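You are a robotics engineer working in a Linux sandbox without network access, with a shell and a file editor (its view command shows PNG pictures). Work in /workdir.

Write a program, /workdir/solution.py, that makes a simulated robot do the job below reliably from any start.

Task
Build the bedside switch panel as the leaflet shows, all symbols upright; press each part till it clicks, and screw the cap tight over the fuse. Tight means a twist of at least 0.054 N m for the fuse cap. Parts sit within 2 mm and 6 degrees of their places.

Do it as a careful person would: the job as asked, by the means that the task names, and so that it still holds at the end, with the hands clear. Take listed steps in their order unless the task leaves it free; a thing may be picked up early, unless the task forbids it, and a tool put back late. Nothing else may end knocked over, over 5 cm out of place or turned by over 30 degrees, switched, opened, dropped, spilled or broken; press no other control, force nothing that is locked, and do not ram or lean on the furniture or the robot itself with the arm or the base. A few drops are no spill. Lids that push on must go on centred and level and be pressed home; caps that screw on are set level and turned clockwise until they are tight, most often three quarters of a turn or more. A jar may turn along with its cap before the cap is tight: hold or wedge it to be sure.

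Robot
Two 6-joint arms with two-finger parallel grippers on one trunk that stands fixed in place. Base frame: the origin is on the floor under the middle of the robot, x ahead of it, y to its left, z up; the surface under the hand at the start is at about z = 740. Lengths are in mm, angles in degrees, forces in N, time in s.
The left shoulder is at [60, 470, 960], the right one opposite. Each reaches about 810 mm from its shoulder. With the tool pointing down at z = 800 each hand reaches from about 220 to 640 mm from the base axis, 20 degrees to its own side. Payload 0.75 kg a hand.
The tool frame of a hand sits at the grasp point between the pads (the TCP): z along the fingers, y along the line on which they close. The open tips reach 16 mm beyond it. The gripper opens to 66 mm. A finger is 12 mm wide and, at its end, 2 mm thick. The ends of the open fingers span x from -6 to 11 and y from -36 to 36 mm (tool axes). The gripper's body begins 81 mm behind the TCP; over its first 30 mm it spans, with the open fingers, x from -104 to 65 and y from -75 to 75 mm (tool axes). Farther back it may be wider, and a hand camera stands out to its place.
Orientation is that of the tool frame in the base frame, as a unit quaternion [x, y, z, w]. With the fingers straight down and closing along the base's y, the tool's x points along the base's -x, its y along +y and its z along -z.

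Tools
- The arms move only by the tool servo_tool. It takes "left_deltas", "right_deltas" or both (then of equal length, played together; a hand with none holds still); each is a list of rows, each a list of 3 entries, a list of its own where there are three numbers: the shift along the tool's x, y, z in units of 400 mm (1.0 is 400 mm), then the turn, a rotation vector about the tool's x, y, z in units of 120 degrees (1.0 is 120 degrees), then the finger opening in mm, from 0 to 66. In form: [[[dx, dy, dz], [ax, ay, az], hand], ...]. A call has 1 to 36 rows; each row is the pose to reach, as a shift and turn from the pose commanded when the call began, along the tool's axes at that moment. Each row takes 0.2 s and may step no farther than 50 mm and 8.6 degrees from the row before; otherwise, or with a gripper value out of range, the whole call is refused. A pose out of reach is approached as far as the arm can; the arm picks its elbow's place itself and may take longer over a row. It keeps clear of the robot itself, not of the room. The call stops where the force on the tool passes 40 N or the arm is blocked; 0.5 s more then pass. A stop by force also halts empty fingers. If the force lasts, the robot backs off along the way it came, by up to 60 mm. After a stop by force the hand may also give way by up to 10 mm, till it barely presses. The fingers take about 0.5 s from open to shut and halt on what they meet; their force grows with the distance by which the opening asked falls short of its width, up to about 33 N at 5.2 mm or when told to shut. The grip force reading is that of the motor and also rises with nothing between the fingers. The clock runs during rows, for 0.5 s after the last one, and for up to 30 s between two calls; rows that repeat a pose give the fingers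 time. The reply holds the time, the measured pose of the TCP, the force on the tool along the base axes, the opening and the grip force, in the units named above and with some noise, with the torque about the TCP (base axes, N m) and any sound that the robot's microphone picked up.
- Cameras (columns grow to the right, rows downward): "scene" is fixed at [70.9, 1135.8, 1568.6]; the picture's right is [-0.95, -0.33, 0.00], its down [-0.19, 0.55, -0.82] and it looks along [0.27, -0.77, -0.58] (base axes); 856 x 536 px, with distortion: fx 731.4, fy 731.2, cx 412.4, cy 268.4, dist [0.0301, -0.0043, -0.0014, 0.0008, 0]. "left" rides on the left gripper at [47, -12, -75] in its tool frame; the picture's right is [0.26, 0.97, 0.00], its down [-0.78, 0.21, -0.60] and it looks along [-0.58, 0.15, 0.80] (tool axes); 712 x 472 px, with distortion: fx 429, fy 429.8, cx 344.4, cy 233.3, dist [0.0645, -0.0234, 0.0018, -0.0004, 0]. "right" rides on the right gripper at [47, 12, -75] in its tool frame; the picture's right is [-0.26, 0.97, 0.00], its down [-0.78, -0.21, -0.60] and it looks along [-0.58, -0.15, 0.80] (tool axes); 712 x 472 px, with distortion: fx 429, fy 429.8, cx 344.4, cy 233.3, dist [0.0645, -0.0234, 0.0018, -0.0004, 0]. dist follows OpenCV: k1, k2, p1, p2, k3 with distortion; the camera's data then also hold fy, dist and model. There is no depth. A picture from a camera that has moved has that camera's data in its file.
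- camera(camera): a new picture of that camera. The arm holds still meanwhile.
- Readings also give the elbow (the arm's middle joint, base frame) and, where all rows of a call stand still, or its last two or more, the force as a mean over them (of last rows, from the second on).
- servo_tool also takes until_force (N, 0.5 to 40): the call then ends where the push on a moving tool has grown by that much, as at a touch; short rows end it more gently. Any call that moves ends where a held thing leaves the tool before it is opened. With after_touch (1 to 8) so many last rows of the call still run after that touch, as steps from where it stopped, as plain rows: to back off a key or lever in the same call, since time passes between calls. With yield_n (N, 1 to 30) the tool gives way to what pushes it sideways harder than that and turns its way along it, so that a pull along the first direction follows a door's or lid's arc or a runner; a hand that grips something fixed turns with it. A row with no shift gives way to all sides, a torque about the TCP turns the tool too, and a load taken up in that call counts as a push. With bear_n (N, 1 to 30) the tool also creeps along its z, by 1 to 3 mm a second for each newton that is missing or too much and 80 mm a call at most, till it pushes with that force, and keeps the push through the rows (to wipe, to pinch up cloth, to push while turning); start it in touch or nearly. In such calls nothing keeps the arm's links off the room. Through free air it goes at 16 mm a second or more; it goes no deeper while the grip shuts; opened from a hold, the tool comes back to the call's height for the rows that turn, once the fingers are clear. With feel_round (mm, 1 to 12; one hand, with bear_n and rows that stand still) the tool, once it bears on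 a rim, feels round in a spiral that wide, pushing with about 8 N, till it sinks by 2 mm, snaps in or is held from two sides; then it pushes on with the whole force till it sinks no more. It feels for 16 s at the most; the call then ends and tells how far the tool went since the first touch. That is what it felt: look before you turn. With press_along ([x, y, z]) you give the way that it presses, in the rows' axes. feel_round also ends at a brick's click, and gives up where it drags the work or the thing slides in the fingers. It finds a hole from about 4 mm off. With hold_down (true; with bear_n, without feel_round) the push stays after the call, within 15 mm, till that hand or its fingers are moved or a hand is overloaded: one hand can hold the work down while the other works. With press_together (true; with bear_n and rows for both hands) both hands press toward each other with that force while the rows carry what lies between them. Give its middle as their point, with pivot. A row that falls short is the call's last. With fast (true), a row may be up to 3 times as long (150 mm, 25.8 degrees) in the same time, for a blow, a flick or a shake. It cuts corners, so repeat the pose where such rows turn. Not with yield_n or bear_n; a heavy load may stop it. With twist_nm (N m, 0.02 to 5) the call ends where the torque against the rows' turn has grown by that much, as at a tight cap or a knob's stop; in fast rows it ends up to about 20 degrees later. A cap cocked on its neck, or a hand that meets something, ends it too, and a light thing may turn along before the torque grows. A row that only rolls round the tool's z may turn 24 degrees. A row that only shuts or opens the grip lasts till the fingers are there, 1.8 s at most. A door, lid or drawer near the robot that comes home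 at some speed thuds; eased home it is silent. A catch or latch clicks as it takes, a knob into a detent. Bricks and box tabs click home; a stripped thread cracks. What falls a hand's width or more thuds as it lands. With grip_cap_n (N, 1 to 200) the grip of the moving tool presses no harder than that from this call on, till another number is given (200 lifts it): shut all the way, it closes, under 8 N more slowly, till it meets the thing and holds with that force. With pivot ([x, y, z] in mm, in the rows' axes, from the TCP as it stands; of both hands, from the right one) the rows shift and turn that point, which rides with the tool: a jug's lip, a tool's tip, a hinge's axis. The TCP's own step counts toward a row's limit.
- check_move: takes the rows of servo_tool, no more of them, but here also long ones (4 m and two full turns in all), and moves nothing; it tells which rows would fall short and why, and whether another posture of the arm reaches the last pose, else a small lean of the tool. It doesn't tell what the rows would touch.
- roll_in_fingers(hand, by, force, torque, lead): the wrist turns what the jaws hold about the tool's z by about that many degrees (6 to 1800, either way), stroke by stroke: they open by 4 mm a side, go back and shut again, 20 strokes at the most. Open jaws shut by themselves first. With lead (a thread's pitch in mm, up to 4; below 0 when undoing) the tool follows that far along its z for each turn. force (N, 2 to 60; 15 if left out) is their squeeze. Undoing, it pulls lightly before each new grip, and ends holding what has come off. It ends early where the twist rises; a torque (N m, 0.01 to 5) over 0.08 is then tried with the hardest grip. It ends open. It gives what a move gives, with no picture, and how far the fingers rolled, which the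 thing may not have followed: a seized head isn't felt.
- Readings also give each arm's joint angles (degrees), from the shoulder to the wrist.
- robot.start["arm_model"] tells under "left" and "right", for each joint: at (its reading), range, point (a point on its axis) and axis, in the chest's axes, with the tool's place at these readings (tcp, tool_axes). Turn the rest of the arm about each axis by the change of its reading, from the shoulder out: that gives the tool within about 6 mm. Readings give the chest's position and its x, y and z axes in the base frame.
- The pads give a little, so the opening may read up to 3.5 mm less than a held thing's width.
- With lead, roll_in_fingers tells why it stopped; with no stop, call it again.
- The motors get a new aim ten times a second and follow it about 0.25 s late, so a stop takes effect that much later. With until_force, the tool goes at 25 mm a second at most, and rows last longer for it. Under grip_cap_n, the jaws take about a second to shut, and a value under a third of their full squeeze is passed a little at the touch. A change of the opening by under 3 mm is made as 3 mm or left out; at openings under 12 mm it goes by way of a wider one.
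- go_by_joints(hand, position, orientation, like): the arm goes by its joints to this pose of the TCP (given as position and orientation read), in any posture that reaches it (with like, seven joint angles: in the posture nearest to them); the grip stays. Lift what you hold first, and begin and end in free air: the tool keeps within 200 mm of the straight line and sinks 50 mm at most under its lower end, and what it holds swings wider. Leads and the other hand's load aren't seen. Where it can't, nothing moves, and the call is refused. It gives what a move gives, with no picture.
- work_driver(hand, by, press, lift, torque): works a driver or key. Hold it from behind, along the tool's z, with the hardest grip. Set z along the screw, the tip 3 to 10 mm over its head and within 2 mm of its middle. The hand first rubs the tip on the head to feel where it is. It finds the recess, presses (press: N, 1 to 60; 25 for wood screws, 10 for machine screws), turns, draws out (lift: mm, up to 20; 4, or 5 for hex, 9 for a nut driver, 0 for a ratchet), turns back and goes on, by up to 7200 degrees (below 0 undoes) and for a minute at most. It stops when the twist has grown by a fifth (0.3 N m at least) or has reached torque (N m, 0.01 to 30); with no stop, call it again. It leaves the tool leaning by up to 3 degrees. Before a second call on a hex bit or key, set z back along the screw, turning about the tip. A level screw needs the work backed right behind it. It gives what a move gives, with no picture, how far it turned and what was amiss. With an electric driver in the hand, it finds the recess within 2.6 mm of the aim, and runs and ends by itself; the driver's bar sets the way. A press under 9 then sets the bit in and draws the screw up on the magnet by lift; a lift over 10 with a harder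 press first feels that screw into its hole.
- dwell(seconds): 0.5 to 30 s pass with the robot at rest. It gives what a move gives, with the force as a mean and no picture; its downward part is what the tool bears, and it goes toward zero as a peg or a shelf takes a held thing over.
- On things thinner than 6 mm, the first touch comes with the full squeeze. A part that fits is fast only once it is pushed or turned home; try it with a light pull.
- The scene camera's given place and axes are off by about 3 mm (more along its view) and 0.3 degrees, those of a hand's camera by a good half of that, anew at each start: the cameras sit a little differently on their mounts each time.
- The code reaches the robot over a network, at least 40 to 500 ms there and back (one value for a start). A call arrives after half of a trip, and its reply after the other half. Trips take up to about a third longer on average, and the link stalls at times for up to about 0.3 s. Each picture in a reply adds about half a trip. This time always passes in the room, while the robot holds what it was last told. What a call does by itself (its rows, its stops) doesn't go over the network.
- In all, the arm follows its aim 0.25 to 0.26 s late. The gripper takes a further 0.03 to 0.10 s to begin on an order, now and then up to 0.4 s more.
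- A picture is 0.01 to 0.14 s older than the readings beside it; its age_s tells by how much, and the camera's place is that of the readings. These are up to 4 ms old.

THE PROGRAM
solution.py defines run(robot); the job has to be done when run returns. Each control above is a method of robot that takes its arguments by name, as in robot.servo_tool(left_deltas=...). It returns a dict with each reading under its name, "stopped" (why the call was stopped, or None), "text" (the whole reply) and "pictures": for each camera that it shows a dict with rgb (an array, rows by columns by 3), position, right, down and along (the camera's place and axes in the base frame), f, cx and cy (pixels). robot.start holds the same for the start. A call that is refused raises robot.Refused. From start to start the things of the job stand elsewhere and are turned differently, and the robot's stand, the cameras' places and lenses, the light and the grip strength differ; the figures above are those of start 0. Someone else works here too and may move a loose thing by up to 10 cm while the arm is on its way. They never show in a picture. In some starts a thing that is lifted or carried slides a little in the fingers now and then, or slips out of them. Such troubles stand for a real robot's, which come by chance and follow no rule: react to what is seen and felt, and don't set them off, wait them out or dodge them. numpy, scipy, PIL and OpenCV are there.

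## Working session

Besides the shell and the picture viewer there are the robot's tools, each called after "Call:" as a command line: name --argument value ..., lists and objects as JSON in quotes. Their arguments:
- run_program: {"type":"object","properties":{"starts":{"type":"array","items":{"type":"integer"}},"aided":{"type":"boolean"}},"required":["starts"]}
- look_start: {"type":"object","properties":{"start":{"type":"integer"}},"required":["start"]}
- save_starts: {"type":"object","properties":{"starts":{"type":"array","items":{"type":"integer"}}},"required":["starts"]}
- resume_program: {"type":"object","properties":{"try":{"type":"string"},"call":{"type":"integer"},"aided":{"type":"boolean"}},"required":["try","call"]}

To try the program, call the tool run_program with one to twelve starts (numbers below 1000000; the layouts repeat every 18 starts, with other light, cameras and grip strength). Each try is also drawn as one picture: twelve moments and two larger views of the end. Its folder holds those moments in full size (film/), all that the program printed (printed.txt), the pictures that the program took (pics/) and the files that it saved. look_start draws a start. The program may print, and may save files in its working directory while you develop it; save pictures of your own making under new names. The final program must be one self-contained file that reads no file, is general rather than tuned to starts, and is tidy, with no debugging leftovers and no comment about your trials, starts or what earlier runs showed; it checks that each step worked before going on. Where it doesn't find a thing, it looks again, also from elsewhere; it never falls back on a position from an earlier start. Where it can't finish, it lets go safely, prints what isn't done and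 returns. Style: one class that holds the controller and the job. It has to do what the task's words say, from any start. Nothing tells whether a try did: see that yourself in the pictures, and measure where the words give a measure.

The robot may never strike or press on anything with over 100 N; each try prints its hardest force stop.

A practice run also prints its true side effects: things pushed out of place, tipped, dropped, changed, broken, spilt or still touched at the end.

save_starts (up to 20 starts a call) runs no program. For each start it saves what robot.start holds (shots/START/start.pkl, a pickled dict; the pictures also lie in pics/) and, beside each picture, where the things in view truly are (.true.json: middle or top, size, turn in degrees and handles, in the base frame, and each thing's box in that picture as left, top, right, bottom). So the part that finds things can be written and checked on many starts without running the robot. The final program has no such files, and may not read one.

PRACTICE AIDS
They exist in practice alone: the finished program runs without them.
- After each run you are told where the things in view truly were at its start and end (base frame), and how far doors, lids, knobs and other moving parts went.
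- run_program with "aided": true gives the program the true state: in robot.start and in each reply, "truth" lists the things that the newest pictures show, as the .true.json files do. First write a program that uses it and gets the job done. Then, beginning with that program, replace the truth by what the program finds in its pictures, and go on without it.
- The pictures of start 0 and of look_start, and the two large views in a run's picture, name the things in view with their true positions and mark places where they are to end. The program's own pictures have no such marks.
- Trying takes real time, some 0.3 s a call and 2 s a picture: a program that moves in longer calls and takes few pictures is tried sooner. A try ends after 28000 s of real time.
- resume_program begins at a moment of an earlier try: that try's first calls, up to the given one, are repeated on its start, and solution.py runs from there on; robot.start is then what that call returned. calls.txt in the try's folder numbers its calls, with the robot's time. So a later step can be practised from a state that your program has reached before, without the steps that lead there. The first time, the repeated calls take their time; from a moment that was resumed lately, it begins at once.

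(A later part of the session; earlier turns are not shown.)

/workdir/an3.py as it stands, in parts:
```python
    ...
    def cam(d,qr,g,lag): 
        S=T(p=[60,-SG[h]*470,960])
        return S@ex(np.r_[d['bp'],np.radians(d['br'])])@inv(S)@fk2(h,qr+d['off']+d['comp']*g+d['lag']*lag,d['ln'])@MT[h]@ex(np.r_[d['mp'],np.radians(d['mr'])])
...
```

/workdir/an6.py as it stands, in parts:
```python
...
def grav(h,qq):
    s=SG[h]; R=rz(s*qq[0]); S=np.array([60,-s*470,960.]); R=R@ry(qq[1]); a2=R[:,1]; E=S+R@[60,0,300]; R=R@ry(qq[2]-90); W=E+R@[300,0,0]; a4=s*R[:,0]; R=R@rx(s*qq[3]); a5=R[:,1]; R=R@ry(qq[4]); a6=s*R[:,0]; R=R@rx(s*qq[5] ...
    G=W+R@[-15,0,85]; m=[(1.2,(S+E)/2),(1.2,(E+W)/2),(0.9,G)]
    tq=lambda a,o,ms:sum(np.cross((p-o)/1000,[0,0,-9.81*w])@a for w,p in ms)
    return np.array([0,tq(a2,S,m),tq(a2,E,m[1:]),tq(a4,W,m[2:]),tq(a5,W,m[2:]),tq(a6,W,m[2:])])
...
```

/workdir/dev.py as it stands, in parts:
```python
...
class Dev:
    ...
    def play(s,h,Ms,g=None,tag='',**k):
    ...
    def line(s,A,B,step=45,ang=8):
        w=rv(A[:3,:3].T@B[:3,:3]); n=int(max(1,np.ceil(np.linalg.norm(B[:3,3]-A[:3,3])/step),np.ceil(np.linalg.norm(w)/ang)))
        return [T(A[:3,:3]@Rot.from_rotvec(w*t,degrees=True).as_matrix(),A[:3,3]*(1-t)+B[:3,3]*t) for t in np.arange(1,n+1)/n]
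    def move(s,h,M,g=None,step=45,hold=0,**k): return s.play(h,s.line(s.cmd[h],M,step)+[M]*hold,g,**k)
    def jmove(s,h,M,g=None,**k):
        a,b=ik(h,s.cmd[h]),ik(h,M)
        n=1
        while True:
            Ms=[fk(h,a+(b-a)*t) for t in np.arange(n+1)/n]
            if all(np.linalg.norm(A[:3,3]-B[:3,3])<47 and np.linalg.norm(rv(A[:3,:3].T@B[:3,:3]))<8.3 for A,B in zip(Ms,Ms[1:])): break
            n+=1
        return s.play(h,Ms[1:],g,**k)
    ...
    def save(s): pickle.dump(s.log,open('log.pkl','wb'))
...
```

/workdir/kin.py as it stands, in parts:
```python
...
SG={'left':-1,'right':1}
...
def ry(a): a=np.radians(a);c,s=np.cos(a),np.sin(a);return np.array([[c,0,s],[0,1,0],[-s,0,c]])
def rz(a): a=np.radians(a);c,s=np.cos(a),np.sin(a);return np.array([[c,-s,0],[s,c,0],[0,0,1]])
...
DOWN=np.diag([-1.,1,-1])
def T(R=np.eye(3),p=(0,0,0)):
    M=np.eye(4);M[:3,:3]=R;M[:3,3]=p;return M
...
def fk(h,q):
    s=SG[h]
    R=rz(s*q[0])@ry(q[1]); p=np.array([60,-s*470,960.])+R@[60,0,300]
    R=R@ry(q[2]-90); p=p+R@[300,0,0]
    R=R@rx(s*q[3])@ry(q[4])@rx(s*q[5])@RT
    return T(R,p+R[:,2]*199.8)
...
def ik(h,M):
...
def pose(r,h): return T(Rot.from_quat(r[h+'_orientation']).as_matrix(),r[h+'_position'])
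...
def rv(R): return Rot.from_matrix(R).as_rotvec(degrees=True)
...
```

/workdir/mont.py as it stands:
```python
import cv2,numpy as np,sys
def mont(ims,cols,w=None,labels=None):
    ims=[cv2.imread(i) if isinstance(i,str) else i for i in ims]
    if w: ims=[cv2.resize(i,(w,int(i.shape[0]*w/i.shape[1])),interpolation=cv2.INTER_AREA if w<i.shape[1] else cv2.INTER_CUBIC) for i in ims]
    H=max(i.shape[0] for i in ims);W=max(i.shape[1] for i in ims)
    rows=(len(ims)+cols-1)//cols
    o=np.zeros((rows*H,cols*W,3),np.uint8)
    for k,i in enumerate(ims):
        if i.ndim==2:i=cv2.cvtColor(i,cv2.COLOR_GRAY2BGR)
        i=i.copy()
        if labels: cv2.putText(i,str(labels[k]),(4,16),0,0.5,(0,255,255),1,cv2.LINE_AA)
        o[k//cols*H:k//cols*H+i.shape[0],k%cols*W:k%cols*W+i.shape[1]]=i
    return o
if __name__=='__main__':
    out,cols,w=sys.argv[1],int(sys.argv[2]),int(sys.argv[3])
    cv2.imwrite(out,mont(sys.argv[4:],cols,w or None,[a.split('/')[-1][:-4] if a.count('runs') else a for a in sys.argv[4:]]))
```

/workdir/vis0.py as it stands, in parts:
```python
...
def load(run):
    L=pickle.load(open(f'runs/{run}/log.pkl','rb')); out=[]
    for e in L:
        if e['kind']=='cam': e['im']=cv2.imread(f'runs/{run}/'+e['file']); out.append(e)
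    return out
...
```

```bash
cd /workdir
sed -e 's/^    return lambda e:.*/    return d/' an3.py > an3b.py && echo "pickle.dump(CF,open('cal10.pkl','wb'))" >> an3b.py && python3 an3b.py
cat > exp.py <<'E'
from dev import *
from an6 import grav
import os
MT=pickle.load(open('/workdir/mount.pkl','rb')); CAL=pickle.load(open('/workdir/cal10.pkl','rb'))
np.set_printoptions(suppress=True,linewidth=200,formatter={'float':'{:.1f}'.format})
def ex(x): return T(Rot.from_rotvec(x[3:],degrees=True).as_matrix(),x[:3])
def jac(h,q):
    M=fk(h,q);J=[]
    for k in range(6):
        N=fk(h,q+np.eye(6)[k]*1e-3); J.append(np.r_[(N[:3,3]-M[:3,3])/1000,np.radians(rv(N[:3,:3]@M[:3,:3].T))]/np.radians(1e-3))
    return np.array(J).T
class X(Dev):
    def __init__(s,robot):
        super().__init__(robot); s.sag={h:np.zeros(6) for h in SG}; s.pl={h:np.zeros(6) for h in SG}; s.t0=time.time()
    def q(s,h): return ik(h,pose(s.r,h))
    def true(s,h,q=None):
        q=s.q(h) if q is None else q; d=CAL[h]; return T(p=d['bp'])@fk(h,q+d['off']+d['comp']*grav(h,q))
    def want(s,h,M):
        d=CAL[h]; q=ik(h,T(p=-d['bp'])@M); assert q is not None,('reach',M[:3,3]); q=q-d['off']; return q-d['comp']*grav(h,q)
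    def band(s,h,q): return np.array([.13,.3+.05*abs(grav(h,q)[1]),.42,.27,.27,.25])
    def err(s,h,M): N=s.true(h); return np.r_[N[:3,3]-M[:3,3],rv(N[:3,:3]@M[:3,:3].T)]
    def step(s,h,M,g=None,joint=False,step=45,**k):
        q0=s.q(h); q=s.want(h,M); dq=q-q0; b=s.band(h,q); c0=ik(h,s.cmd[h])
        pl=np.where(abs(dq)>.08,np.sign(dq)*b,s.pl[h])
        C=fk(h,q+s.sag[h]+pl)
        r=s.jmove(h,C,g,**k) if joint else s.move(h,C,g,step,**k)
        q1=s.q(h); c1=ik(h,s.cmd[h])
        s.pl[h]=np.where(abs(q1-q0)>.25,np.sign(q1-q0)*b,np.clip(s.pl[h]+c1-c0-(q1-q0),-b,b)); s.sag[h]=c1-q1-s.pl[h]
        return r
    def goto(s,h,M,g=None,tol=1.,n=5,joint=False,tag='',**k):
        E=[]
        for i in range(n):
            s.step(h,M,g,joint and i==0,**k); e=s.err(h,M); E.append(e[:3])
            if np.linalg.norm(e[:2])<tol and abs(e[2])<1.5*tol and np.linalg.norm(e[3:])<tol: break
        if tag: print(tag,*E,e[3:])
    def grip(s,h,g,**k):
        r=s.move(h,s.cmd[h],g,hold=3,**k); print('grip',r[h+'_gripper_width'],r[h+'_grip_force']); return r
    def things(s,c='scene'):
        s.cam(c); return {t['name']:t for t in s.log[-1]['truth']}
    def say(s,h,tag=''):
        r=s.r; t=r['text']; print(tag,s.true(h)[:3,3],'F',np.array(r[h+'_contact_force']),'w',r[h+'_gripper_width'],r['stopped'],{k:v for k,v in r.items() if 'sound' in k})
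def tpose(t): return T(rz(t['yaw']),[*t['centre'][:2],t['foot_top_z'][0]])
def tool(p,yaw,tilt=0):
    "fingertip point p; tool x (camera side) toward yaw; tilt>0: camera side low"
    R=rz(yaw+180)@DOWN@ry(-tilt); return T(R,np.array(p,float)-16*R[:,2])
E
python3 -c "
from exp import *
print(tool([0,0,0],0,30))"
```

```text
left ['off', 'mp', 'mr', 'comp', 'bp'] rms [0.15 0.12 0.2  0.03 0.06 0.05]
    {'off': [-0.83, -0.14, 0.44, 1.27, 2.5, -0.52], 'mp': [-0.98, -0.08, -2.4], 'mr': [-0.12, 0.04, 0.04], 'comp': [-0.0, 0.01, -0.09, -0.52, -0.21, -0.45], 'bp': [8.57, -2.1, 0.11]}
right ['off', 'mp', 'mr', 'comp', 'bp'] rms [0.13 0.23 0.21 0.06 0.05 0.04]
    {'off': [-1.24, 0.23, 0.31, 1.81, -3.72, -3.4], 'mp': [-1.5, 2.14, -1.77], 'mr': [-0.13, 0.03, 0.02], 'comp': [0.0, -0.01, -0.06, 0.04, -0.14, -0.03], 'bp': [-15.2, 1.51, 2.58]}
[[0.9 -0.0 -0.5 8.0]
 [-0.0 -1.0 0.0 -0.0]
 [-0.5 0.0 -0.9 13.9]
 [0.0 0.0 0.0 1.0]]
```

```bash
cd /workdir && cat > solution.py <<'E'
import sys; sys.path.insert(0,'/workdir')
from exp import *
def run(robot):
    d=X(robot); h='left'
    try:
        d.jmove('right',T(ori(0),[330,-400,1000]))
        d.goto(h,tool([380,330,830],180),0,joint=True,tag='a',tol=.6)
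        for p in ([380,330,760],[385,335,750],[380,330,743]): d.goto(h,tool(p,180),tag='b',tol=.6)
        C=d.cmd[h].copy()
        for k in range(1,14):
            d.move(h,T(p=[0,0,-6*k])@C); q=d.q(h); print(k,d.true(h)[:3,3]+16*d.true(h)[:3,2],np.array(d.r[h+'_contact_force']),d.r[h+'_wrist_torque'],np.round(ik(h,d.cmd[h])-q,2).tolist(),d.r['stopped'])
            if d.r['stopped']: break
        d.move(h,T(p=[0,0,20])@C); print(d.r['text'])
        d.goto(h,tool([400,350,850],180),44,tag='up',n=2)
        th=d.things(); F=tpose(th['grid frame']); print(th['grid frame'])
        G=tool([11.25,0,3.5],0 ,0); G=min([G,tool([11.25,0,3.5],180,0)],key=lambda G:abs(ik(h,F@G)[5]))
        d.goto(h,T(p=[0,0,60])@F@G,tag='above',n=2); d.cam(h)
        d.goto(h,T(p=[0,0,12])@F@G,tag='near'); d.cam(h)
        d.goto(h,F@G,tag='at'); d.cam(h); d.grip(h,0); d.say(h); 
        G=inv(F)@d.true(h)
        d.goto(h,T(p=[0,0,80])@F@G,tag='lift',n=2); d.say(h); d.cam(h); th=d.things(); print(th['grid frame'],th['switch panel base'])
        B=tpose(th['switch panel base'])@T(p=[0,0,47])
        d.goto(h,T(p=[0,0,35])@B@G,tag='over',n=2); d.cam(h); th=d.things(); print(th['grid frame'],th['switch panel base'])
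        B=tpose(th['switch panel base'])@T(p=[0,0,47])
        d.goto(h,T(p=[0,0,35])@B@G,tag='over',n=2)
        d.goto(h,T(p=[0,0,9])@B@G,tag='near',tol=.6); d.cam(h); th=d.things(); print(th['grid frame'],th['switch panel base'])
        C=d.cmd[h].copy()
        for k in range(1,12):
            d.move(h,T(p=[0,0,-6*k])@C); print(k,(d.true(h)@inv(G))[:3,3]-B[:3,3],np.array(d.r[h+'_contact_force']),d.r['stopped'],d.r['text'].split('\n')[-1][-80:])
            if d.r['stopped']: break
        d.cam(h); print(d.r['text']); d.move(h,C); d.grip(h,44); d.move(h,T(p=[0,0,80])@C); d.cam(h); th=d.things(); print(th['grid frame'],th['switch panel base'])
    finally: d.save(); print(time.time()-d.t0)
E
```

```text
(no output)
```

Call:
run_program --starts '[10]' --aided true

```text
start 10: the program ran to its end; ended at 69 s after 72 calls; force stops 3, the hardest at 49 N; side effects: none; picture: runs/008_start10/film.png
truly, at the start (base frame, mm): switch panel base middle [526.0, 156.0, 766.0], turned -92.0 degrees; fuse middle [352.0, -134.0, 756.0], turned -86.0 degrees; grid frame middle [496.0, 383.0, 745.0], turned -88.0 degrees; light switch middle [380.0, 134.0, 751.0], turned 153.0 degrees; light switch middle [370.0, -22.0, 757.0], turned -76.0 degrees; lamp switch middle [332.0, 425.0, 751.0], turned 168.0 degrees; cooling switch middle [351.0, 211.0, 751.0], turned 138.0 degrees; fan regulator middle [359.0, 42.0, 761.0], turned 173.0 degrees; socket module middle [507.0, 531.0, 755.0], turned -2.0 degrees; charger module middle [339.0, -216.0, 751.0], turned -159.0 degrees; privacy switch middle [290.0, 509.0, 751.0], turned 48.0 degrees; housekeeping switch middle [286.0, 72.0, 751.0], turned 96.0 degrees; fuse holder middle [278.0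, -53.0, 751.0], turned 166.0 degrees; fuse cap middle [369.0, -71.0, 749.0], turned 9.0 degrees; cover plate middle [515.0, -134.0, 745.0], turned -82.0 degrees; regulator knob middle [608.0, -135.0, 751.0], turned 82.0 degrees
truly, at the end (base frame, mm): switch panel base middle [516.0, 163.0, 766.0], turned -93.0 degrees; grid frame middle [516.0, 163.0, 793.0], turned -93.0 degrees; light switch middle [380.0, 134.0, 751.0], turned 153.0 degrees; light switch middle [370.0, -22.0, 757.0], turned -76.0 degrees; lamp switch middle [332.0, 425.0, 751.0], turned 168.0 degrees; cooling switch middle [351.0, 211.0, 751.0], turned 138.0 degrees; fan regulator middle [359.0, 42.0, 761.0], turned 173.0 degrees; socket module middle [507.0, 531.0, 755.0], turned -2.0 degrees; charger module middle [339.0, -216.0, 751.0], turned -159.0 degrees; privacy switch middle [290.0, 509.0, 751.0], turned 48.0 degrees; housekeeping switch middle [286.0, 72.0, 751.0], turned 96.0 degrees; fuse holder middle [278.0, -53.0, 751.0], turned 166.0 degrees; cover plate middle [515.0, -134.0, 745.0], turned -82.0 degrees; regulator knob middle [608.0, -135.0, 751.0], turned 82.0 degrees; vane middle [327.0, -388.0, 778.0], turned -90.0 degrees; vane middle [327.0, -432.0, 778.0], turned -90.0 degrees
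 None stops so far: 1, the hardest at 49 N
4 [4.0 -2.6 1.6] [-0.6 1.3 6.1] None stops so far: 1, the hardest at 49 N
5 [4.6 -3.1 0.7] [2.3 -0.3 16.0] None stops so far: 1, the hardest at 49 N
6 [5.1 -3.5 0.5] [-2.9 2.5 20.2] None stops so far: 1, the hardest at 49 N
7 [6.1 -4.0 -0.6] [-7.8 6.1 22.9] None stops so far: 1, the hardest at 49 N
8 [7.4 -5.0 -1.6] [-7.9 5.1 28.2] None stops so far: 1, the hardest at 49 N
9 [9.5 -6.6 -3.1] [-11.1 8.9 29.5] None stops so far: 1, the hardest at 49 N
10 [11.0 -7.7 -4.0] [-12.1 10.4 34.2] None stops so far: 1, the hardest at 49 N
STOP  stopped in row 1 (left hand): the force on the tool passed its limit at 40 N (the readings are from after the stop); the commanded pose is now the measured one
11 [11.9 -8.6 -4.1] [1.8 -0.3 2.4] stopped in row 1 (left hand): the force on the tool passed its limit at 40 N (the readings are from after the stop); the commanded pose is now the measured one he readings are from after the stop); the commanded pose is now the measured one
time_s: 63.5
left_position: [531.7, 130.9, 804.0]
left_orientation: [0.72, 0.69, 0.023, 0.063]
left_contact_force: [1.8, -0.3, 2.4]
left_wrist_torque: [0.21, -0.27, 0.01]
left_gripper_width: 28.4
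left_grip_force: 33.6
left_joint angles: [36.2, 51.4, 0.0, 57.7, -1.5, 63.3, -55.7]
left_elbow: [279.0, 310.1, 1100.2]
right_position: [330.4, -400.6, 997.8]
right_orientation: [-0.001, 1.0, 0.005, -0.003]
right_contact_force: [-0.4, -0.5, -0.8]
right_wrist_torque: [0.05, -0.12, 0.0]
right_gripper_width: 66.0
right_grip_force: 0.0
right_joint angles: [13.9, -13.5, 0.0, 116.6, 0.7, 77.1, 13.6]
right_elbow: [48.0, -473.0, 1266.0]
left joints allow a turn about the tool's z of: [120.0, -230.0]
chest position: [-0.0, -0.0, 960.1]
chest axes: [[1.0, 0.0, 0.0001], [0.0, 1.0, 0.0], [-0.0001, 0.0, 1.0]]
stops so far: 2, the hardest at 49 N
stopped in row 1 (left hand): the force on the tool passed its limit at 40 N (the readings are from after the stop); the commanded pose is now the measured one
grip 44.3 0.0
STOP  stopped in row 2 (left hand): the force on the tool passed its limit at 40 N (the readings are from after the stop); the commanded pose is now the measured one
{'name': 'grid frame', 'centre': [516.0, 163.0, 793.0], 'size': [198.0, 148.0, 11.0], 'yaw': -93.0, 'tilt': 0, 'foot_top_z': [787.0, 798.0]} {'name': 'switch panel base', 'centre': [516.0, 163.0, 766.0], 'size': [216.0, 172.0, 52.0], 'yaw': -93.0, 'tilt': 0, 'foot_top_z': [740.0, 792.0]}
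49.8728141784668
```

```bash
cd /workdir; cat runs/008_start10/printed.txt | cut -c1-420
```

```text
a [-3.7 -0.6 0.8] [0.9 -0.0 -1.6] [-0.2 0.3 0.1] [-0.2 0.2 -0.2]
b [2.4 -0.6 -0.3] [0.7 -0.3 -0.9] [0.8 -0.2 0.4] [-1.0 0.4 -0.2] [0.3 0.2 0.0] [0.1 0.0 -0.0]
b [-0.6 -1.0 -0.2] [1.3 -0.0 -0.6] [0.7 1.4 1.6] [1.2 -1.3 0.3] [-2.5 0.2 -1.5] [0.2 0.5 -0.6]
b [1.0 -0.3 0.9] [-0.7 0.1 -1.5] [0.6 -0.6 1.7] [-1.2 0.1 -1.4] [-0.1 0.6 0.2] [0.4 0.1 -0.2]
1 [379.3 331.4 740.1] [-7.7 2.6 10.9] [0.06, 0.13, 0.05] [-0.3, 1.02, -0.39, -0.61, -0.6, 0.17] None
2 [379.6 331.5 739.8] [-15.9 6.5 31.6] [0.16, 0.39, 0.04] [-0.37, 1.99, -0.45, -0.37, -1.47, -0.08] None
STOP  stopped in row 1 (left hand): the force on the tool passed its limit at 49 N (the readings are from after the stop); the commanded pose is now the measured one
3 [378.9 332.5 740.3] [-1.2 0.4 0.7] [0.08, 0.16, -0.04] [-0.25, 3.13, -0.55, -0.46, -2.75, 0.37] stopped in row 1 (left hand): the force on the tool passed its limit at 49 N (the readings are from after the stop); the commanded pose is now the measured one
time_s: 24.1
left_position: [376.5, 328.3, 787.1]
left_orientation: [0.014, 1.0, 0.005, 0.013]
left_contact_force: [-0.3, -0.2, -4.2]
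left_wrist_torque: [0.0, -0.12, -0.04]
left_gripper_width: 0.0
left_grip_force: 0.1
left_joint angles: [24.8, 19.7, 0.0, 122.0, -1.9, 37.2, 24.6]
left_elbow: [203.0, 403.9, 1221.8]
right_position: [330.5, -400.8, 997.5]
right_orientation: [-0.001, 1.0, 0.005, -0.002]
right_contact_force: [2.4, -0.2, 1.2]
right_wrist_torque: [-0.1, 0.11, 0.02]
right_gripper_width: 66.0
right_grip_force: 0.1
right_joint angles: [13.9, -13.6, 0.0, 116.8, 0.6, 76.9, 13.6]
right_elbow: [48.0, -473.0, 1266.0]
left joints allow a turn about the tool's z of: [200.0, -150.0]
chest position: [0.0, -0.0, 960.1]
chest axes: [[1.0, 0.0, 0.0], [0.0, 1.0, 0.0], [0.0, 0.0, 1.0]]
stops so far: 1, the hardest at 49 N
up [-4.2 -1.6 15.3] [0.9 1.9 -0.2] [0.1 -0.3 -0.2]
{'name': 'grid frame', 'centre': [496.0, 383.0, 745.0], 'size': [198.0, 148.0, 11.0], 'yaw': -88.0, 'tilt': 0, 'foot_top_z': [740.0, 751.0]}
above [-3.5 -0.4 -4.1] [1.2 1.6 -1.1] [-0.0 0.0 -0.4]
near [-2.6 0.9 -0.7] [0.6 -1.8 1.4] [0.1 -0.6 -0.9] [0.0 -0.0 -0.1]
at [-2.5 0.2 -1.5] [1.7 0.5 -0.6] [0.4 0.2 -0.0] [-0.1 -0.0 0.1]
grip 28.3 32.6
 [495.9 372.0 759.9] F [6.0 -3.2 -1.2] w 28.3 None {}
lift [1.8 0.7 -0.2] [0.4 2.2 -0.8] [0.2 0.1 0.3]
 [496.2 374.2 839.2] F [9.1 -2.0 -4.2] w 28.3 None {}
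{'name': 'grid frame', 'centre': [495.0, 387.0, 825.0], 'size': [198.0, 148.0, 11.0], 'yaw': -89.0, 'tilt': 0, 'foot_top_z': [819.0, 831.0]} {'name': 'switch panel base', 'centre': [526.0, 156.0, 766.0], 'size': [216.0, 172.0, 52.0], 'yaw': -92.0, 'tilt': 0, 'foot_top_z': [740.0, 792.0]}
over [0.4 -0.2 -6.5] [1.1 -0.2 -2.2] [0.3 0.2 0.1]
{'name': 'grid frame', 'centre': [523.0, 158.0, 825.0], 'size': [198.0, 148.0, 11.0], 'yaw': -93.0, 'tilt': 0, 'foot_top_z': [819.0, 831.0]} {'name': 'switch panel base', 'centre': [526.0, 156.0, 766.0], 'size': [216.0, 172.0, 52.0], 'yaw': -92.0, 'tilt': 0, 'foot_top_z': [740.0, 792.0]}
over [1.9 -0.3 1.7] [-1.1 0.9 -0.1] [0.2 0.4 -0.1]
near [1.2 -0.8 1.7] [-0.8 0.5 -1.9] [-2.0 2.2 -1.6] [1.4 -1.3 -4.9] [-0.4 -0.7 -3.7] [-0.1 -0.1 -0.0]
{'name': 'grid frame', 'centre': [522.0, 158.0, 797.0], 'size': [198.0, 148.0, 11.0], 'yaw': -93.0, 'tilt': 0, 'foot_top_z': [792.0, 803.0]} {'name': 'switch panel base', 'centre': [526.0, 156.0, 766.0], 'size': [216.0, 172.0, 52.0], 'yaw': -92.0, 'tilt': 0, 'foot_top_z': [740.0, 792.0]}
1 [0.1 -1.0 5.3] [9.4 -7.3 2.8] None stops so far: 1, the hardest at 49 N
2 [0.6 -1.3 5.0] [8.4 -5.0 4.6] None stops so far: 1, the hardest at 49 N
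3 [3.7 -3.1 4.1] [2.5 -1.9 5.5] None stops so far: 1, the hardest at 49 N
4 [4.0 -2.6 1.6] [-0.6 1.3 6.1] None stops so far: 1, the hardest at 49 N
5 [4.6 -3.1 0.7] [2.3 -0.3 16.0] None stops so far: 1, the hardest at 49 N
6 [5.1 -3.5 0.5] [-2.9 2.5 20.2] None stops so far: 1, the hardest at 49 N
7 [6.1 -4.0 -0.6] [-7.8 6.1 22.9] None stops so far: 1, the hardest at 49 N
8 [7.4 -5.0 -1.6] [-7.9 5.1 28.2] None stops so far: 1, the hardest at 49 N
9 [9.5 -6.6 -3.1] [-11.1 8.9 29.5] None stops so far: 1, the hardest at 49 N
10 [11.0 -7.7 -4.0] [-12.1 10.4 34.2] None stops so far: 1, the hardest at 49 N
STOP  stopped in row 1 (left hand): the force on the tool passed its limit at 40 N (the readings are from after the stop); the commanded pose is now the measured one
11 [11.9 -8.6 -4.1] [1.8 -0.3 2.4] stopped in row 1 (left hand): the force on the tool passed its limit at 40 N (the readings are from after the stop); the commanded pose is now the measured one he readings are from after the stop); the commanded pose is now the measured one
time_s: 63.5
left_position: [531.7, 130.9, 804.0]
left_orientation: [0.72, 0.69, 0.023, 0.063]
left_contact_force: [1.8, -0.3, 2.4]
left_wrist_torque: [0.21, -0.27, 0.01]
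left_gripper_width: 28.4
left_grip_force: 33.6
left_joint angles: [36.2, 51.4, 0.0, 57.7, -1.5, 63.3, -55.7]
left_elbow: [279.0, 310.1, 1100.2]
right_position: [330.4, -400.6, 997.8]
right_orientation: [-0.001, 1.0, 0.005, -0.003]
right_contact_force: [-0.4, -0.5, -0.8]
right_wrist_torque: [0.05, -0.12, 0.0]
right_gripper_width: 66.0
right_grip_force: 0.0
right_joint angles: [13.9, -13.5, 0.0, 116.6, 0.7, 77.1, 13.6]
right_elbow: [48.0, -473.0, 1266.0]
left joints allow a turn about the tool's z of: [120.0, -230.0]
chest position: [-0.0, -0.0, 960.1]
chest axes: [[1.0, 0.0, 0.0001], [0.0, 1.0, 0.0], [-0.0001, 0.0, 1.0]]
stops so far: 2, the hardest at 49 N
stopped in row 1 (left hand): the force on the tool passed its limit at 40 N (the readings are from after the stop); the commanded pose is now the measured one
grip 44.3 0.0
STOP  stopped in row 2 (left hand): the force on the tool passed its limit at 40 N (the readings are from after the stop); the commanded pose is now the measured one
{'name': 'grid frame', 'centre': [516.0, 163.0, 793.0], 'size': [198.0, 148.0, 11.0], 'yaw': -93.0, 'tilt': 0, 'foot_top_z': [787.0, 798.0]} {'name': 'switch panel base', 'centre': [516.0, 163.0, 766.0], 'size': [216.0, 172.0, 52.0], 'yaw': -93.0, 'tilt': 0, 'foot_top_z': [740.0, 792.0]}
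49.8728141784668
```

```bash
cd /workdir && cat > snd.py <<'E'
import pickle,sys
L=pickle.load(open(sys.argv[1]+'/log.pkl','rb')); seen=set()
for i,e in enumerate(L):
    if e['kind']=='move':
        for l in e['r']['text'].split('\n'):
            k=l.split(':')[0]
            if not k.startswith(('left_','right_','time','chest','stops so','left joints','right joints')): print(i,e['r']['time_s'],l[:200])
print(list(L[-2]['r'].keys()) if L[-2]['r'] else '')
E
python3 snd.py runs/008_start10; python3 mont.py v/a.png 3 600 runs/008_start10/im*left*.png; ls runs/008_start10
```

```text
21 23.2 stopped in row 1 (left hand): the force on the tool passed its limit at 49 N (the readings are from after the stop); the commanded pose is now the measured one
61 59.5 heard: snap
65 63.5 stopped in row 1 (left hand): the force on the tool passed its limit at 40 N (the readings are from after the stop); the commanded pose is now the measured one
69 67.8 stopped in row 2 (left hand): the force on the tool passed its limit at 40 N (the readings are from after the stop); the commanded pose is now the measured one
['stopped', 'text', 'time_s', 'left_position', 'left_orientation', 'left_contact_force', 'left_wrist_torque', 'left_gripper_width', 'left_grip_force', 'left_joint angles', 'left_elbow', 'right_position', 'right_orientation', 'right_contact_force', 'right_wrist_torque', 'right_gripper_width', 'right_grip_force', 'right_joint angles', 'right_elbow', "left joints allow a turn about the tool's z of", 'chest position', 'chest axes', 'stops so far', 'stopped in row 2 (left hand)', 'truth']
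calls.txt
film
film.png
im000_scene_.png
im001_left_.png
im002_left_.png
im003_left_.png
im004_left_.png
im005_scene_.png
im006_left_.png
im007_scene_.png
im008_left_.png
im009_scene_.png
im010_left_.png
im011_left_.png
im012_scene_.png
log.pkl
pics
printed.txt
solution.py
```

View /workdir/v/a.png

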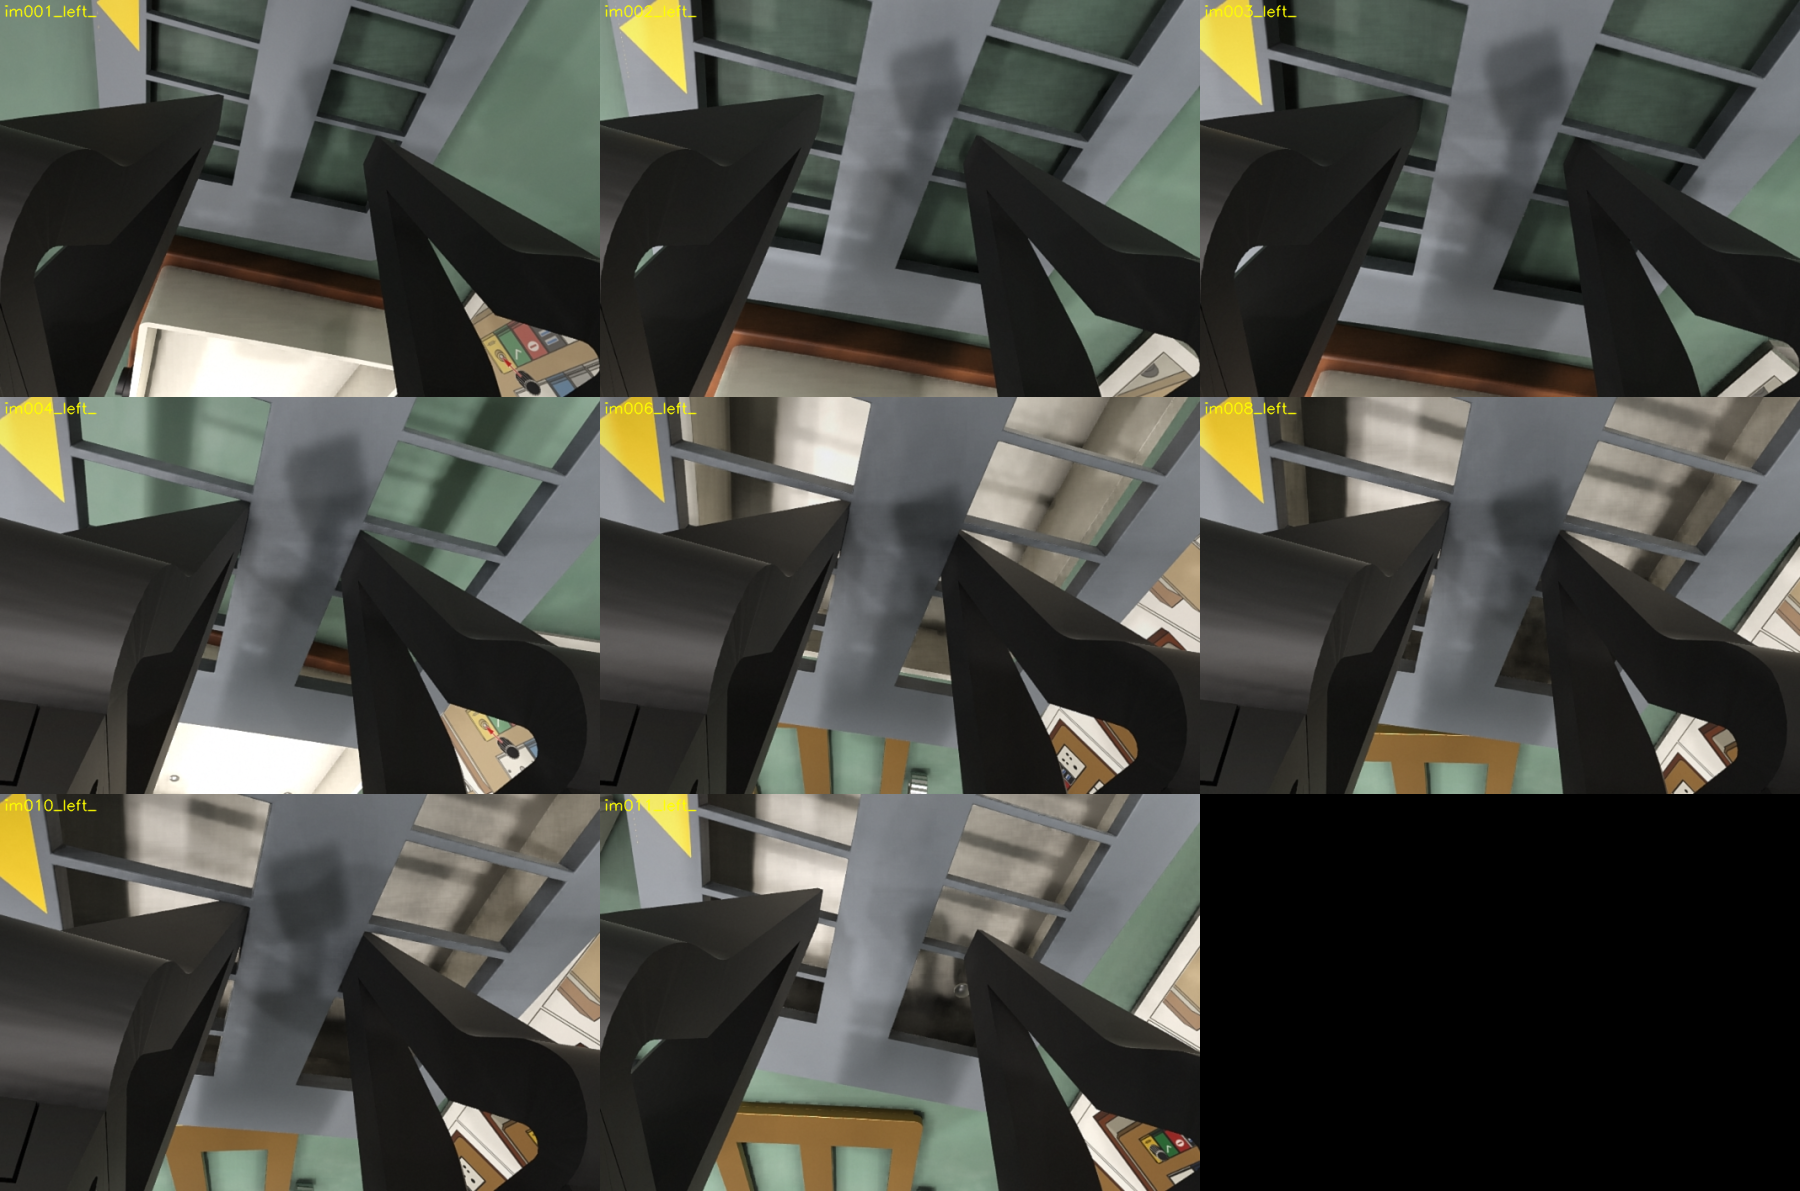

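```bash
cd /workdir && cat > an8.py <<'E'
from exp import *
import sys
np.set_printoptions(formatter={'float':'{:6.2f}'.format})
L=pickle.load(open(sys.argv[1]+'/log.pkl','rb'))
for i,e in enumerate(L):
    if e['kind']!='move' or not eval(sys.argv[2]): continue
    h=e['h']; qc=ik(h,e['cmd']); q=q6(e['r'],h); J=jac(h,q)
    print(i,qc-q,J.T@np.r_[e['r'][h+'_contact_force'],e['r'][h+'_wrist_torque']],np.array(e['r'][h+'_wrist_torque']))
E
python3 an8.py runs/008_start10 "14<i<21 or 50<i<65"
```

```text
15 [  0.01   0.27   0.57  -0.88  -0.22   0.65] [ -0.26  -0.27   0.57  -0.03   0.30   0.03] [ -0.06  -0.10   0.03]
16 [ -0.25  -0.85   0.02  -0.56  -0.27   0.79] [  0.42   2.23   1.60   0.03   0.20  -0.08] [ -0.04  -0.17  -0.08]
17 [ -0.27   0.52   0.43  -1.09  -0.15   0.89] [ -0.12  -0.83  -0.88   0.04  -0.17   0.06] [  0.05   0.15   0.06]
18 [ -0.35   0.50  -0.26  -0.65   0.00   0.16] [ -0.09   0.01   1.26   0.06   0.59   0.04] [ -0.11  -0.12   0.04]
19 [ -0.35   0.91  -0.28  -0.62  -0.58   0.24] [  0.23  -2.03   1.94   0.13   1.67   0.05] [  0.06   0.13   0.05]
20 [ -0.35   1.83  -0.33  -0.59  -1.46   0.22] [  0.17  -7.13   2.81   0.11   3.61   0.03] [  0.16   0.39   0.04]
51 [  0.12   1.57   0.72   0.18  -2.37   0.15] [ -0.75   0.25   3.09  -0.13   2.93  -0.07] [ -0.03   0.23  -0.07]
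52 [ -0.07  -0.37   1.09  -0.25  -2.22  -0.04] [  0.32  -0.73  -3.60   0.19  -2.93   0.02] [  0.01   0.19   0.02]
55 [ -0.07   0.22   1.14  -0.26  -2.56   0.08] [  0.23  -2.74  -3.66   0.13  -1.79   0.00] [  0.29   0.55   0.01]
56 [ -0.07   0.83   1.05  -0.27  -2.78   0.20] [ -0.41  -3.36  -3.49  -0.03  -1.29  -0.08] [  0.25   0.69  -0.08]
57 [ -0.07   1.36   1.13  -0.18  -2.39  -0.48] [ -0.11  -3.66  -2.61  -0.11  -0.75   0.15] [  0.09  -0.12   0.16]
58 [  0.03   1.80   0.88  -0.09  -2.48  -0.55] [ -0.52  -2.78  -0.95  -0.23   0.68   0.10] [  0.40   0.35   0.12]
59 [  0.03   2.36   0.89  -0.10  -2.86  -0.63] [ -0.79  -8.71  -4.65  -0.09   0.10   0.15] [  0.33   0.71   0.16]
60 [  0.03   3.14   0.48  -0.11  -2.72  -0.51] [ -0.27 -10.36  -4.35  -0.11   1.04   0.06] [  0.37   0.53   0.07]
61 [  0.03   3.63   0.53  -0.11  -3.06  -0.49] [ -0.31 -10.98  -3.37  -0.05   2.19   0.06] [  0.32   0.58   0.07]
62 [  0.03   4.13   0.46  -0.12  -3.09  -0.47] [  0.13 -14.16  -5.18   0.04   1.91   0.12] [  0.36   0.51   0.13]
63 [  0.03   4.66   0.45  -0.13  -2.81  -0.45] [ -0.53 -14.37  -4.35  -0.18   2.63   0.08] [  0.28   0.41   0.09]
64 [ -0.07   5.19   0.41  -0.14  -2.91  -0.43] [ -0.88 -16.82  -5.29  -0.23   2.85   0.08] [  0.23   0.49   0.08]
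```

```bash
cd /workdir
cat > solution.py <<'E'
import sys; sys.path.insert(0,'/workdir')
from exp import *
def run(robot):
    d=X(robot); h='left'; rng=np.random.default_rng(0)
    try:
        d.jmove('right',T(ori(0),[330,-400,1000]))
        for P,pit in (([420,330,850],0),([380,20,850],10)):
            M=T(rz(-90)@ori(0,pit,0),P); q0=ik(h,M)
            r=robot.go_by_joints(hand=h,position=P,orientation=Rot.from_matrix(M[:3,:3]).as_quat().tolist(),like=[q0[0],q0[1],0,*q0[2:]]); print(r['text']); d.r=r; d.cmd[h]=M; q=q0.copy()
            for k in range(110):
                q=q+rng.normal(size=6)*rng.choice([.15,.4,1.])*[.5,1,1,1,1,1]-.1*(q-q0)
                d.play(h,[fk(h,q)],tag='r')
                if k%10==9: d.play(h,[fk(h,q)],tag='hold')
        d.cam(h); print(d.log[-1]['pic'])
    finally: d.save(); print(time.time()-d.t0)
E
```

```text
(no output)
```

Call:
run_program --starts '[10,4]' --aided true

```text
start 10: the program ran to its end; ended at 229 s after 246 calls; force stops 0; side effects: none; picture: runs/009_start10/film.png
truly, at the start (base frame, mm): switch panel base middle [526.0, 156.0, 766.0], turned -92.0 degrees; fuse middle [352.0, -134.0, 756.0], turned -86.0 degrees; grid frame middle [496.0, 383.0, 745.0], turned -88.0 degrees; light switch middle [380.0, 134.0, 751.0], turned 153.0 degrees; light switch middle [370.0, -22.0, 757.0], turned -76.0 degrees; lamp switch middle [332.0, 425.0, 751.0], turned 168.0 degrees; cooling switch middle [351.0, 211.0, 751.0], turned 138.0 degrees; fan regulator middle [359.0, 42.0, 761.0], turned 173.0 degrees; socket module middle [507.0, 531.0, 755.0], turned -2.0 degrees; charger module middle [339.0, -216.0, 751.0], turned -159.0 degrees; privacy switch middle [290.0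, 509.0, 751.0], turned 48.0 degrees; housekeeping switch middle [286.0, 72.0, 751.0], turned 96.0 degrees; fuse holder middle [278.0, -53.0, 751.0], turned 166.0 degrees; fuse cap middle [369.0, -71.0, 749.0], turned 9.0 degrees; cover plate middle [515.0, -134.0, 745.0], turned -82.0 degrees; regulator knob middle [608.0, -135.0, 751.0], turned 82.0 degrees
truly, at the end (base frame, mm): switch panel base middle [526.0, 156.0, 766.0], turned -92.0 degrees; fuse middle [352.0, -134.0, 756.0], turned -86.0 degrees; grid frame middle [496.0, 383.0, 745.0], turned -88.0 degrees; light switch middle [380.0, 134.0, 751.0], turned 153.0 degrees; light switch middle [370.0, -22.0, 757.0], turned -76.0 degrees; lamp switch middle [332.0, 425.0, 751.0], turned 168.0 degrees; cooling switch middle [351.0, 211.0, 751.0], turned 138.0 degrees; fan regulator middle [359.0, 42.0, 761.0], turned 173.0 degrees; socket module middle [507.0, 531.0, 755.0], turned -2.0 degrees; charger module middle [339.0, -216.0, 751.0], turned -159.0 degrees; privacy switch middle [290.0, 509.0, 751.0], turned 48.0 degrees; housekeeping switch middle [286.0, 72.0, 751.0], turned 96.0 degrees; fuse holder middle [278.0, -53.0, 751.0], turned 166.0 degrees; fuse cap middle [369.0, -71.0, 749.0], turned 9.0 degrees; cover plate middle [515.0, -134.0, 745.0], turned -82.0 degrees; regulator knob middle [608.0, -135.0, 751.0], turned 82.0 degrees
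time_s: 4.7
left_position: [418.6, 329.7, 848.0]
left_orientation: [0.706, 0.708, -0.001, -0.002]
left_contact_force: [0.4, -0.2, 2.9]
left_wrist_torque: [0.06, 0.14, 0.01]
left_gripper_width: 66.0
left_grip_force: 0.1
left_joint angles: [21.4, 17.3, 0.0, 109.7, -0.1, 53.2, -68.5]
left_elbow: [196.2, 417.0, 1229.1]
right_position: [331.6, -400.6, 997.8]
right_orientation: [0.0, 1.0, 0.004, -0.002]
right_contact_force: [5.8, 1.2, 0.4]
right_wrist_torque: [-0.1, 0.14, 0.02]
right_gripper_width: 66.0
right_grip_force: 0.1
right_joint angles: [14.0, -13.4, 0.0, 116.5, 0.5, 77.0, 13.8]
right_elbow: [49.1, -473.0, 1266.0]
chest position: [0.1, 0.0, 960.0]
chest axes: [[1.0, 0.0, 0.0], [0.0, 1.0, 0.0], [0.0, 0.0, 1.0]]
time_s: 117.5
left_position: [375.1, 23.7, 841.9]
left_orientation: [0.708, 0.702, -0.058, 0.053]
left_contact_force: [-5.5, 7.9, 1.0]
left_wrist_torque: [-0.06, -0.15, -0.01]
left_gripper_width: 66.0
left_grip_force: 0.1
left_joint angles: [52.7, 41.1, 0.0, 70.0, 6.5, 62.2, -40.5]
left_elbow: [207.0, 276.8, 1147.2]
right_position: [330.3, -401.2, 999.1]
right_orientation: [0.001, 1.0, 0.006, 0.001]
right_contact_force: [0.4, 0.6, 0.2]
right_wrist_torque: [-0.03, -0.02, -0.02]
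right_gripper_width: 66.0
right_grip_force: 0.1
right_joint angles: [13.9, -14.0, 0.0, 116.8, 0.7, 76.9, 13.8]
right_elbow: [46.0, -473.8, 1265.9]
chest position: [0.1, 0.0, 960.0]
chest axes: [[1.0, 0.0, 0.0], [0.0, 1.0, 0.0], [0.0, 0.0, 1.0]]
{'position': array([351.7, 90.5, 898.3]), 'right': array([1.0, 0.2, -0.1]), 'down': array([0.2, -0.7, 0.6]), 'along': array([0.1, -0.6, -0.8]), 'f': 429.0, 'cx': 344.4, 'cy': 233.3, 'fy': 429.8, 'dist': array([0.1, -0.0, 0.0, -0.0, 0.0]), 'model': 'radial', 'age_s': 0.044}
108.87291479110718

start 4: the program ran to its end; ended at 250 s after 246 calls; force stops 0; side effects: none; picture: runs/009_start4/film.png
truly, at the start (base frame, mm): switch panel base middle [552.0, -8.0, 766.0], turned -83.0 degrees; fuse middle [360.0, -325.0, 756.0], turned -91.0 degrees; grid frame middle [516.0, 228.0, 745.0], turned 92.0 degrees; light switch middle [453.0, 381.0, 751.0], turned -86.0 degrees; light switch middle [375.0, -160.0, 751.0], turned 180.0 degrees; lamp switch middle [397.0, 65.0, 751.0], turned 23.0 degrees; cooling switch middle [385.0, 354.0, 751.0], turned 74.0 degrees; fan regulator middle [286.0, -204.0, 761.0], turned -154.0 degrees; socket module middle [355.0, 229.0, 755.0], turned -84.0 degrees; charger module middle [392.0, -15.0, 751.0], turned 68.0 degrees; privacy switch middle [295.0, 68.0, 751.0], turned 107.0 degrees; housekeeping switch middle [367.0, -85.0, 751.0], turned 25.0 degrees; fuse holder middle [292.0, 346.0, 751.0], turned -155.0 degrees; fuse cap middle [325.0, -377.0, 748.0], turned 178.0 degrees; cover plate middle [536.0, -247.0, 745.0], turned 92.0 degrees; regulator knob middle [384.0, -229.0, 747.0], turned -178.0 degrees
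truly, at the end (base frame, mm): switch panel base middle [552.0, -8.0, 766.0], turned -83.0 degrees; fuse middle [360.0, -325.0, 756.0], turned -91.0 degrees; grid frame middle [516.0, 228.0, 745.0], turned 92.0 degrees; light switch middle [453.0, 381.0, 751.0], turned -86.0 degrees; light switch middle [375.0, -160.0, 751.0], turned 180.0 degrees; lamp switch middle [397.0, 65.0, 751.0], turned 23.0 degrees; cooling switch middle [385.0, 354.0, 751.0], turned 74.0 degrees; fan regulator middle [286.0, -204.0, 761.0], turned -154.0 degrees; socket module middle [355.0, 229.0, 755.0], turned -84.0 degrees; charger module middle [392.0, -15.0, 751.0], turned 68.0 degrees; privacy switch middle [295.0, 68.0, 751.0], turned 107.0 degrees; housekeeping switch middle [367.0, -85.0, 751.0], turned 25.0 degrees; fuse holder middle [292.0, 346.0, 751.0], turned -155.0 degrees; fuse cap middle [325.0, -377.0, 748.0], turned 178.0 degrees; cover plate middle [536.0, -247.0, 745.0], turned 92.0 degrees; regulator knob middle [384.0, -229.0, 747.0], turned -178.0 degrees
time_s: 4.9
left_position: [419.2, 329.5, 848.4]
left_orientation: [0.707, 0.707, 0.0, -0.003]
left_contact_force: [0.9, -0.8, 3.2]
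left_wrist_torque: [0.09, 0.11, -0.04]
left_gripper_width: 65.9
left_grip_force: 0.0
left_joint angles: [21.4, 17.5, 0.0, 109.5, -0.1, 53.4, -68.6]
left_elbow: [197.0, 416.1, 1227.9]
right_position: [329.3, -399.4, 998.2]
right_orientation: [0.002, 1.0, 0.004, -0.006]
right_contact_force: [7.0, 2.3, 1.8]
right_wrist_torque: [-0.08, 0.13, -0.01]
right_gripper_width: 65.9
right_grip_force: 0.1
right_joint angles: [14.2, -13.5, 0.0, 116.5, 0.7, 77.6, 14.2]
right_elbow: [47.9, -473.0, 1265.9]
chest position: [-0.2, 0.3, 960.0]
chest axes: [[1.0, 0.0, 0.0], [0.0, 1.0, 0.0], [0.0, 0.0, 1.0]]
time_s: 127.7
left_position: [375.6, 22.4, 841.7]
left_orientation: [0.707, 0.703, -0.058, 0.05]
left_contact_force: [-5.7, 7.6, 0.1]
left_wrist_torque: [-0.13, -0.1, -0.03]
left_gripper_width: 65.9
left_grip_force: 0.1
left_joint angles: [52.7, 41.6, 0.0, 69.0, 6.5, 63.0, -40.3]
left_elbow: [208.1, 276.0, 1145.1]
right_position: [328.1, -399.9, 999.6]
right_orientation: [0.003, 1.0, 0.007, -0.003]
right_contact_force: [-0.2, 0.0, 0.1]
right_wrist_torque: [-0.01, 0.0, -0.02]
right_gripper_width: 65.9
right_grip_force: 0.1
right_joint angles: [14.1, -14.1, 0.0, 116.8, 0.8, 77.4, 14.1]
right_elbow: [44.9, -474.0, 1264.9]
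chest position: [-0.2, 0.3, 960.0]
chest axes: [[1.0, 0.0, 0.0], [0.0, 1.0, 0.0], [0.0, 0.0, 1.0]]
{'position': array([351.4, 90.8, 896.5]), 'right': array([1.0, 0.2, -0.1]), 'down': array([0.2, -0.7, 0.6]), 'along': array([0.1, -0.6, -0.8]), 'f': 429.0, 'cx': 344.4, 'cy': 233.3, 'fy': 429.8, 'dist': array([0.1, -0.0, 0.0, -0.0, 0.0]), 'model': 'radial', 'age_s': 0.02}
115.63507199287415
```

```bash
cd /workdir; ls -l --time-style=full-iso runs/009*/log.pkl runs/010*/log.pkl; python3 -c "import matplotlib; print(matplotlib.__version__)"
```

```text
-rw-r--r-- 1 agent agent 1072012 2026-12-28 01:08:26.761281510 +0000 runs/009_start10/log.pkl
-rw-r--r-- 1 agent agent 1072578 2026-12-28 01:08:33.797281194 +0000 runs/009_start4/log.pklls: cannot access 'runs/010*/log.pkl': No such file or directory
Traceback (most recent call last):
  File "<string>", line 1, in <module>
    import matplotlib; print(matplotlib.__version__)
    ^^^^^^^^^^^^^^^^^
ModuleNotFoundError: No module named 'matplotlib'
```

```bash
cd /workdir && cat > an9.py <<'E'
from exp import *
import sys
def fuse(r,h):
    q=q6(r,h).astype(float); M=pose(r,h); N=fk(h,q); J=jac(h,q)*np.radians(1); J[:3]*=1000; J[3:]*=np.degrees(1)
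    e=np.r_[M[:3,3]-N[:3,3],rv(M[:3,:3]@N[:3,:3].T)]; W=np.diag([1/.1]*3+[1/.04]*3)
    return q+np.linalg.lstsq(np.vstack([W@J,np.eye(6)/.04]),np.r_[W@e,np.zeros(6)],rcond=None)[0]
def data(run):
    L=[e for e in pickle.load(open(run+'/log.pkl','rb')) if e['kind']=='move' and e['h']=='left']
    return np.array([ik('left',e['cmd']) for e in L]),np.array([fuse(e['r'],'left') for e in L]),L
def plot(xs,ys,cs,R=2.5,Ry=1.8):
    im=np.full((300,300,3),255,np.uint8); f=lambda x,y:(int(150+x/R*150),int(150-y/Ry*150))
    for t in np.arange(-3,3.1,.5): cv2.line(im,f(t,-9),f(t,9),(200,)*3 if t else (0,0,0)); cv2.line(im,f(-9,t),f(9,t),(200,)*3 if t else (0,0,0))
    for x,y,c in zip(xs,ys,cs): cv2.circle(im,f(x,y),2,c,-1)
    return im
if __name__=='__main__':
    from mont import mont
    ims=[]
    for run in ('runs/009_start10','runs/009_start4'):
        C,Q,L=data(run)
        for a,b in ((0,121),(121,242)):
            c,q=C[a:b],Q[a:b]
            for j in range(6): ims.append(plot(c[1:,j]-q[:-1,j],c[1:,j]-q[1:,j],[(0,0,255) if e['tag']=='hold' else (200,0,0) for e in L[a+1:b]]))
    cv2.imwrite('v/a.png',mont(ims,6))
E
python3 an9.py
```

```text
(no output)
```

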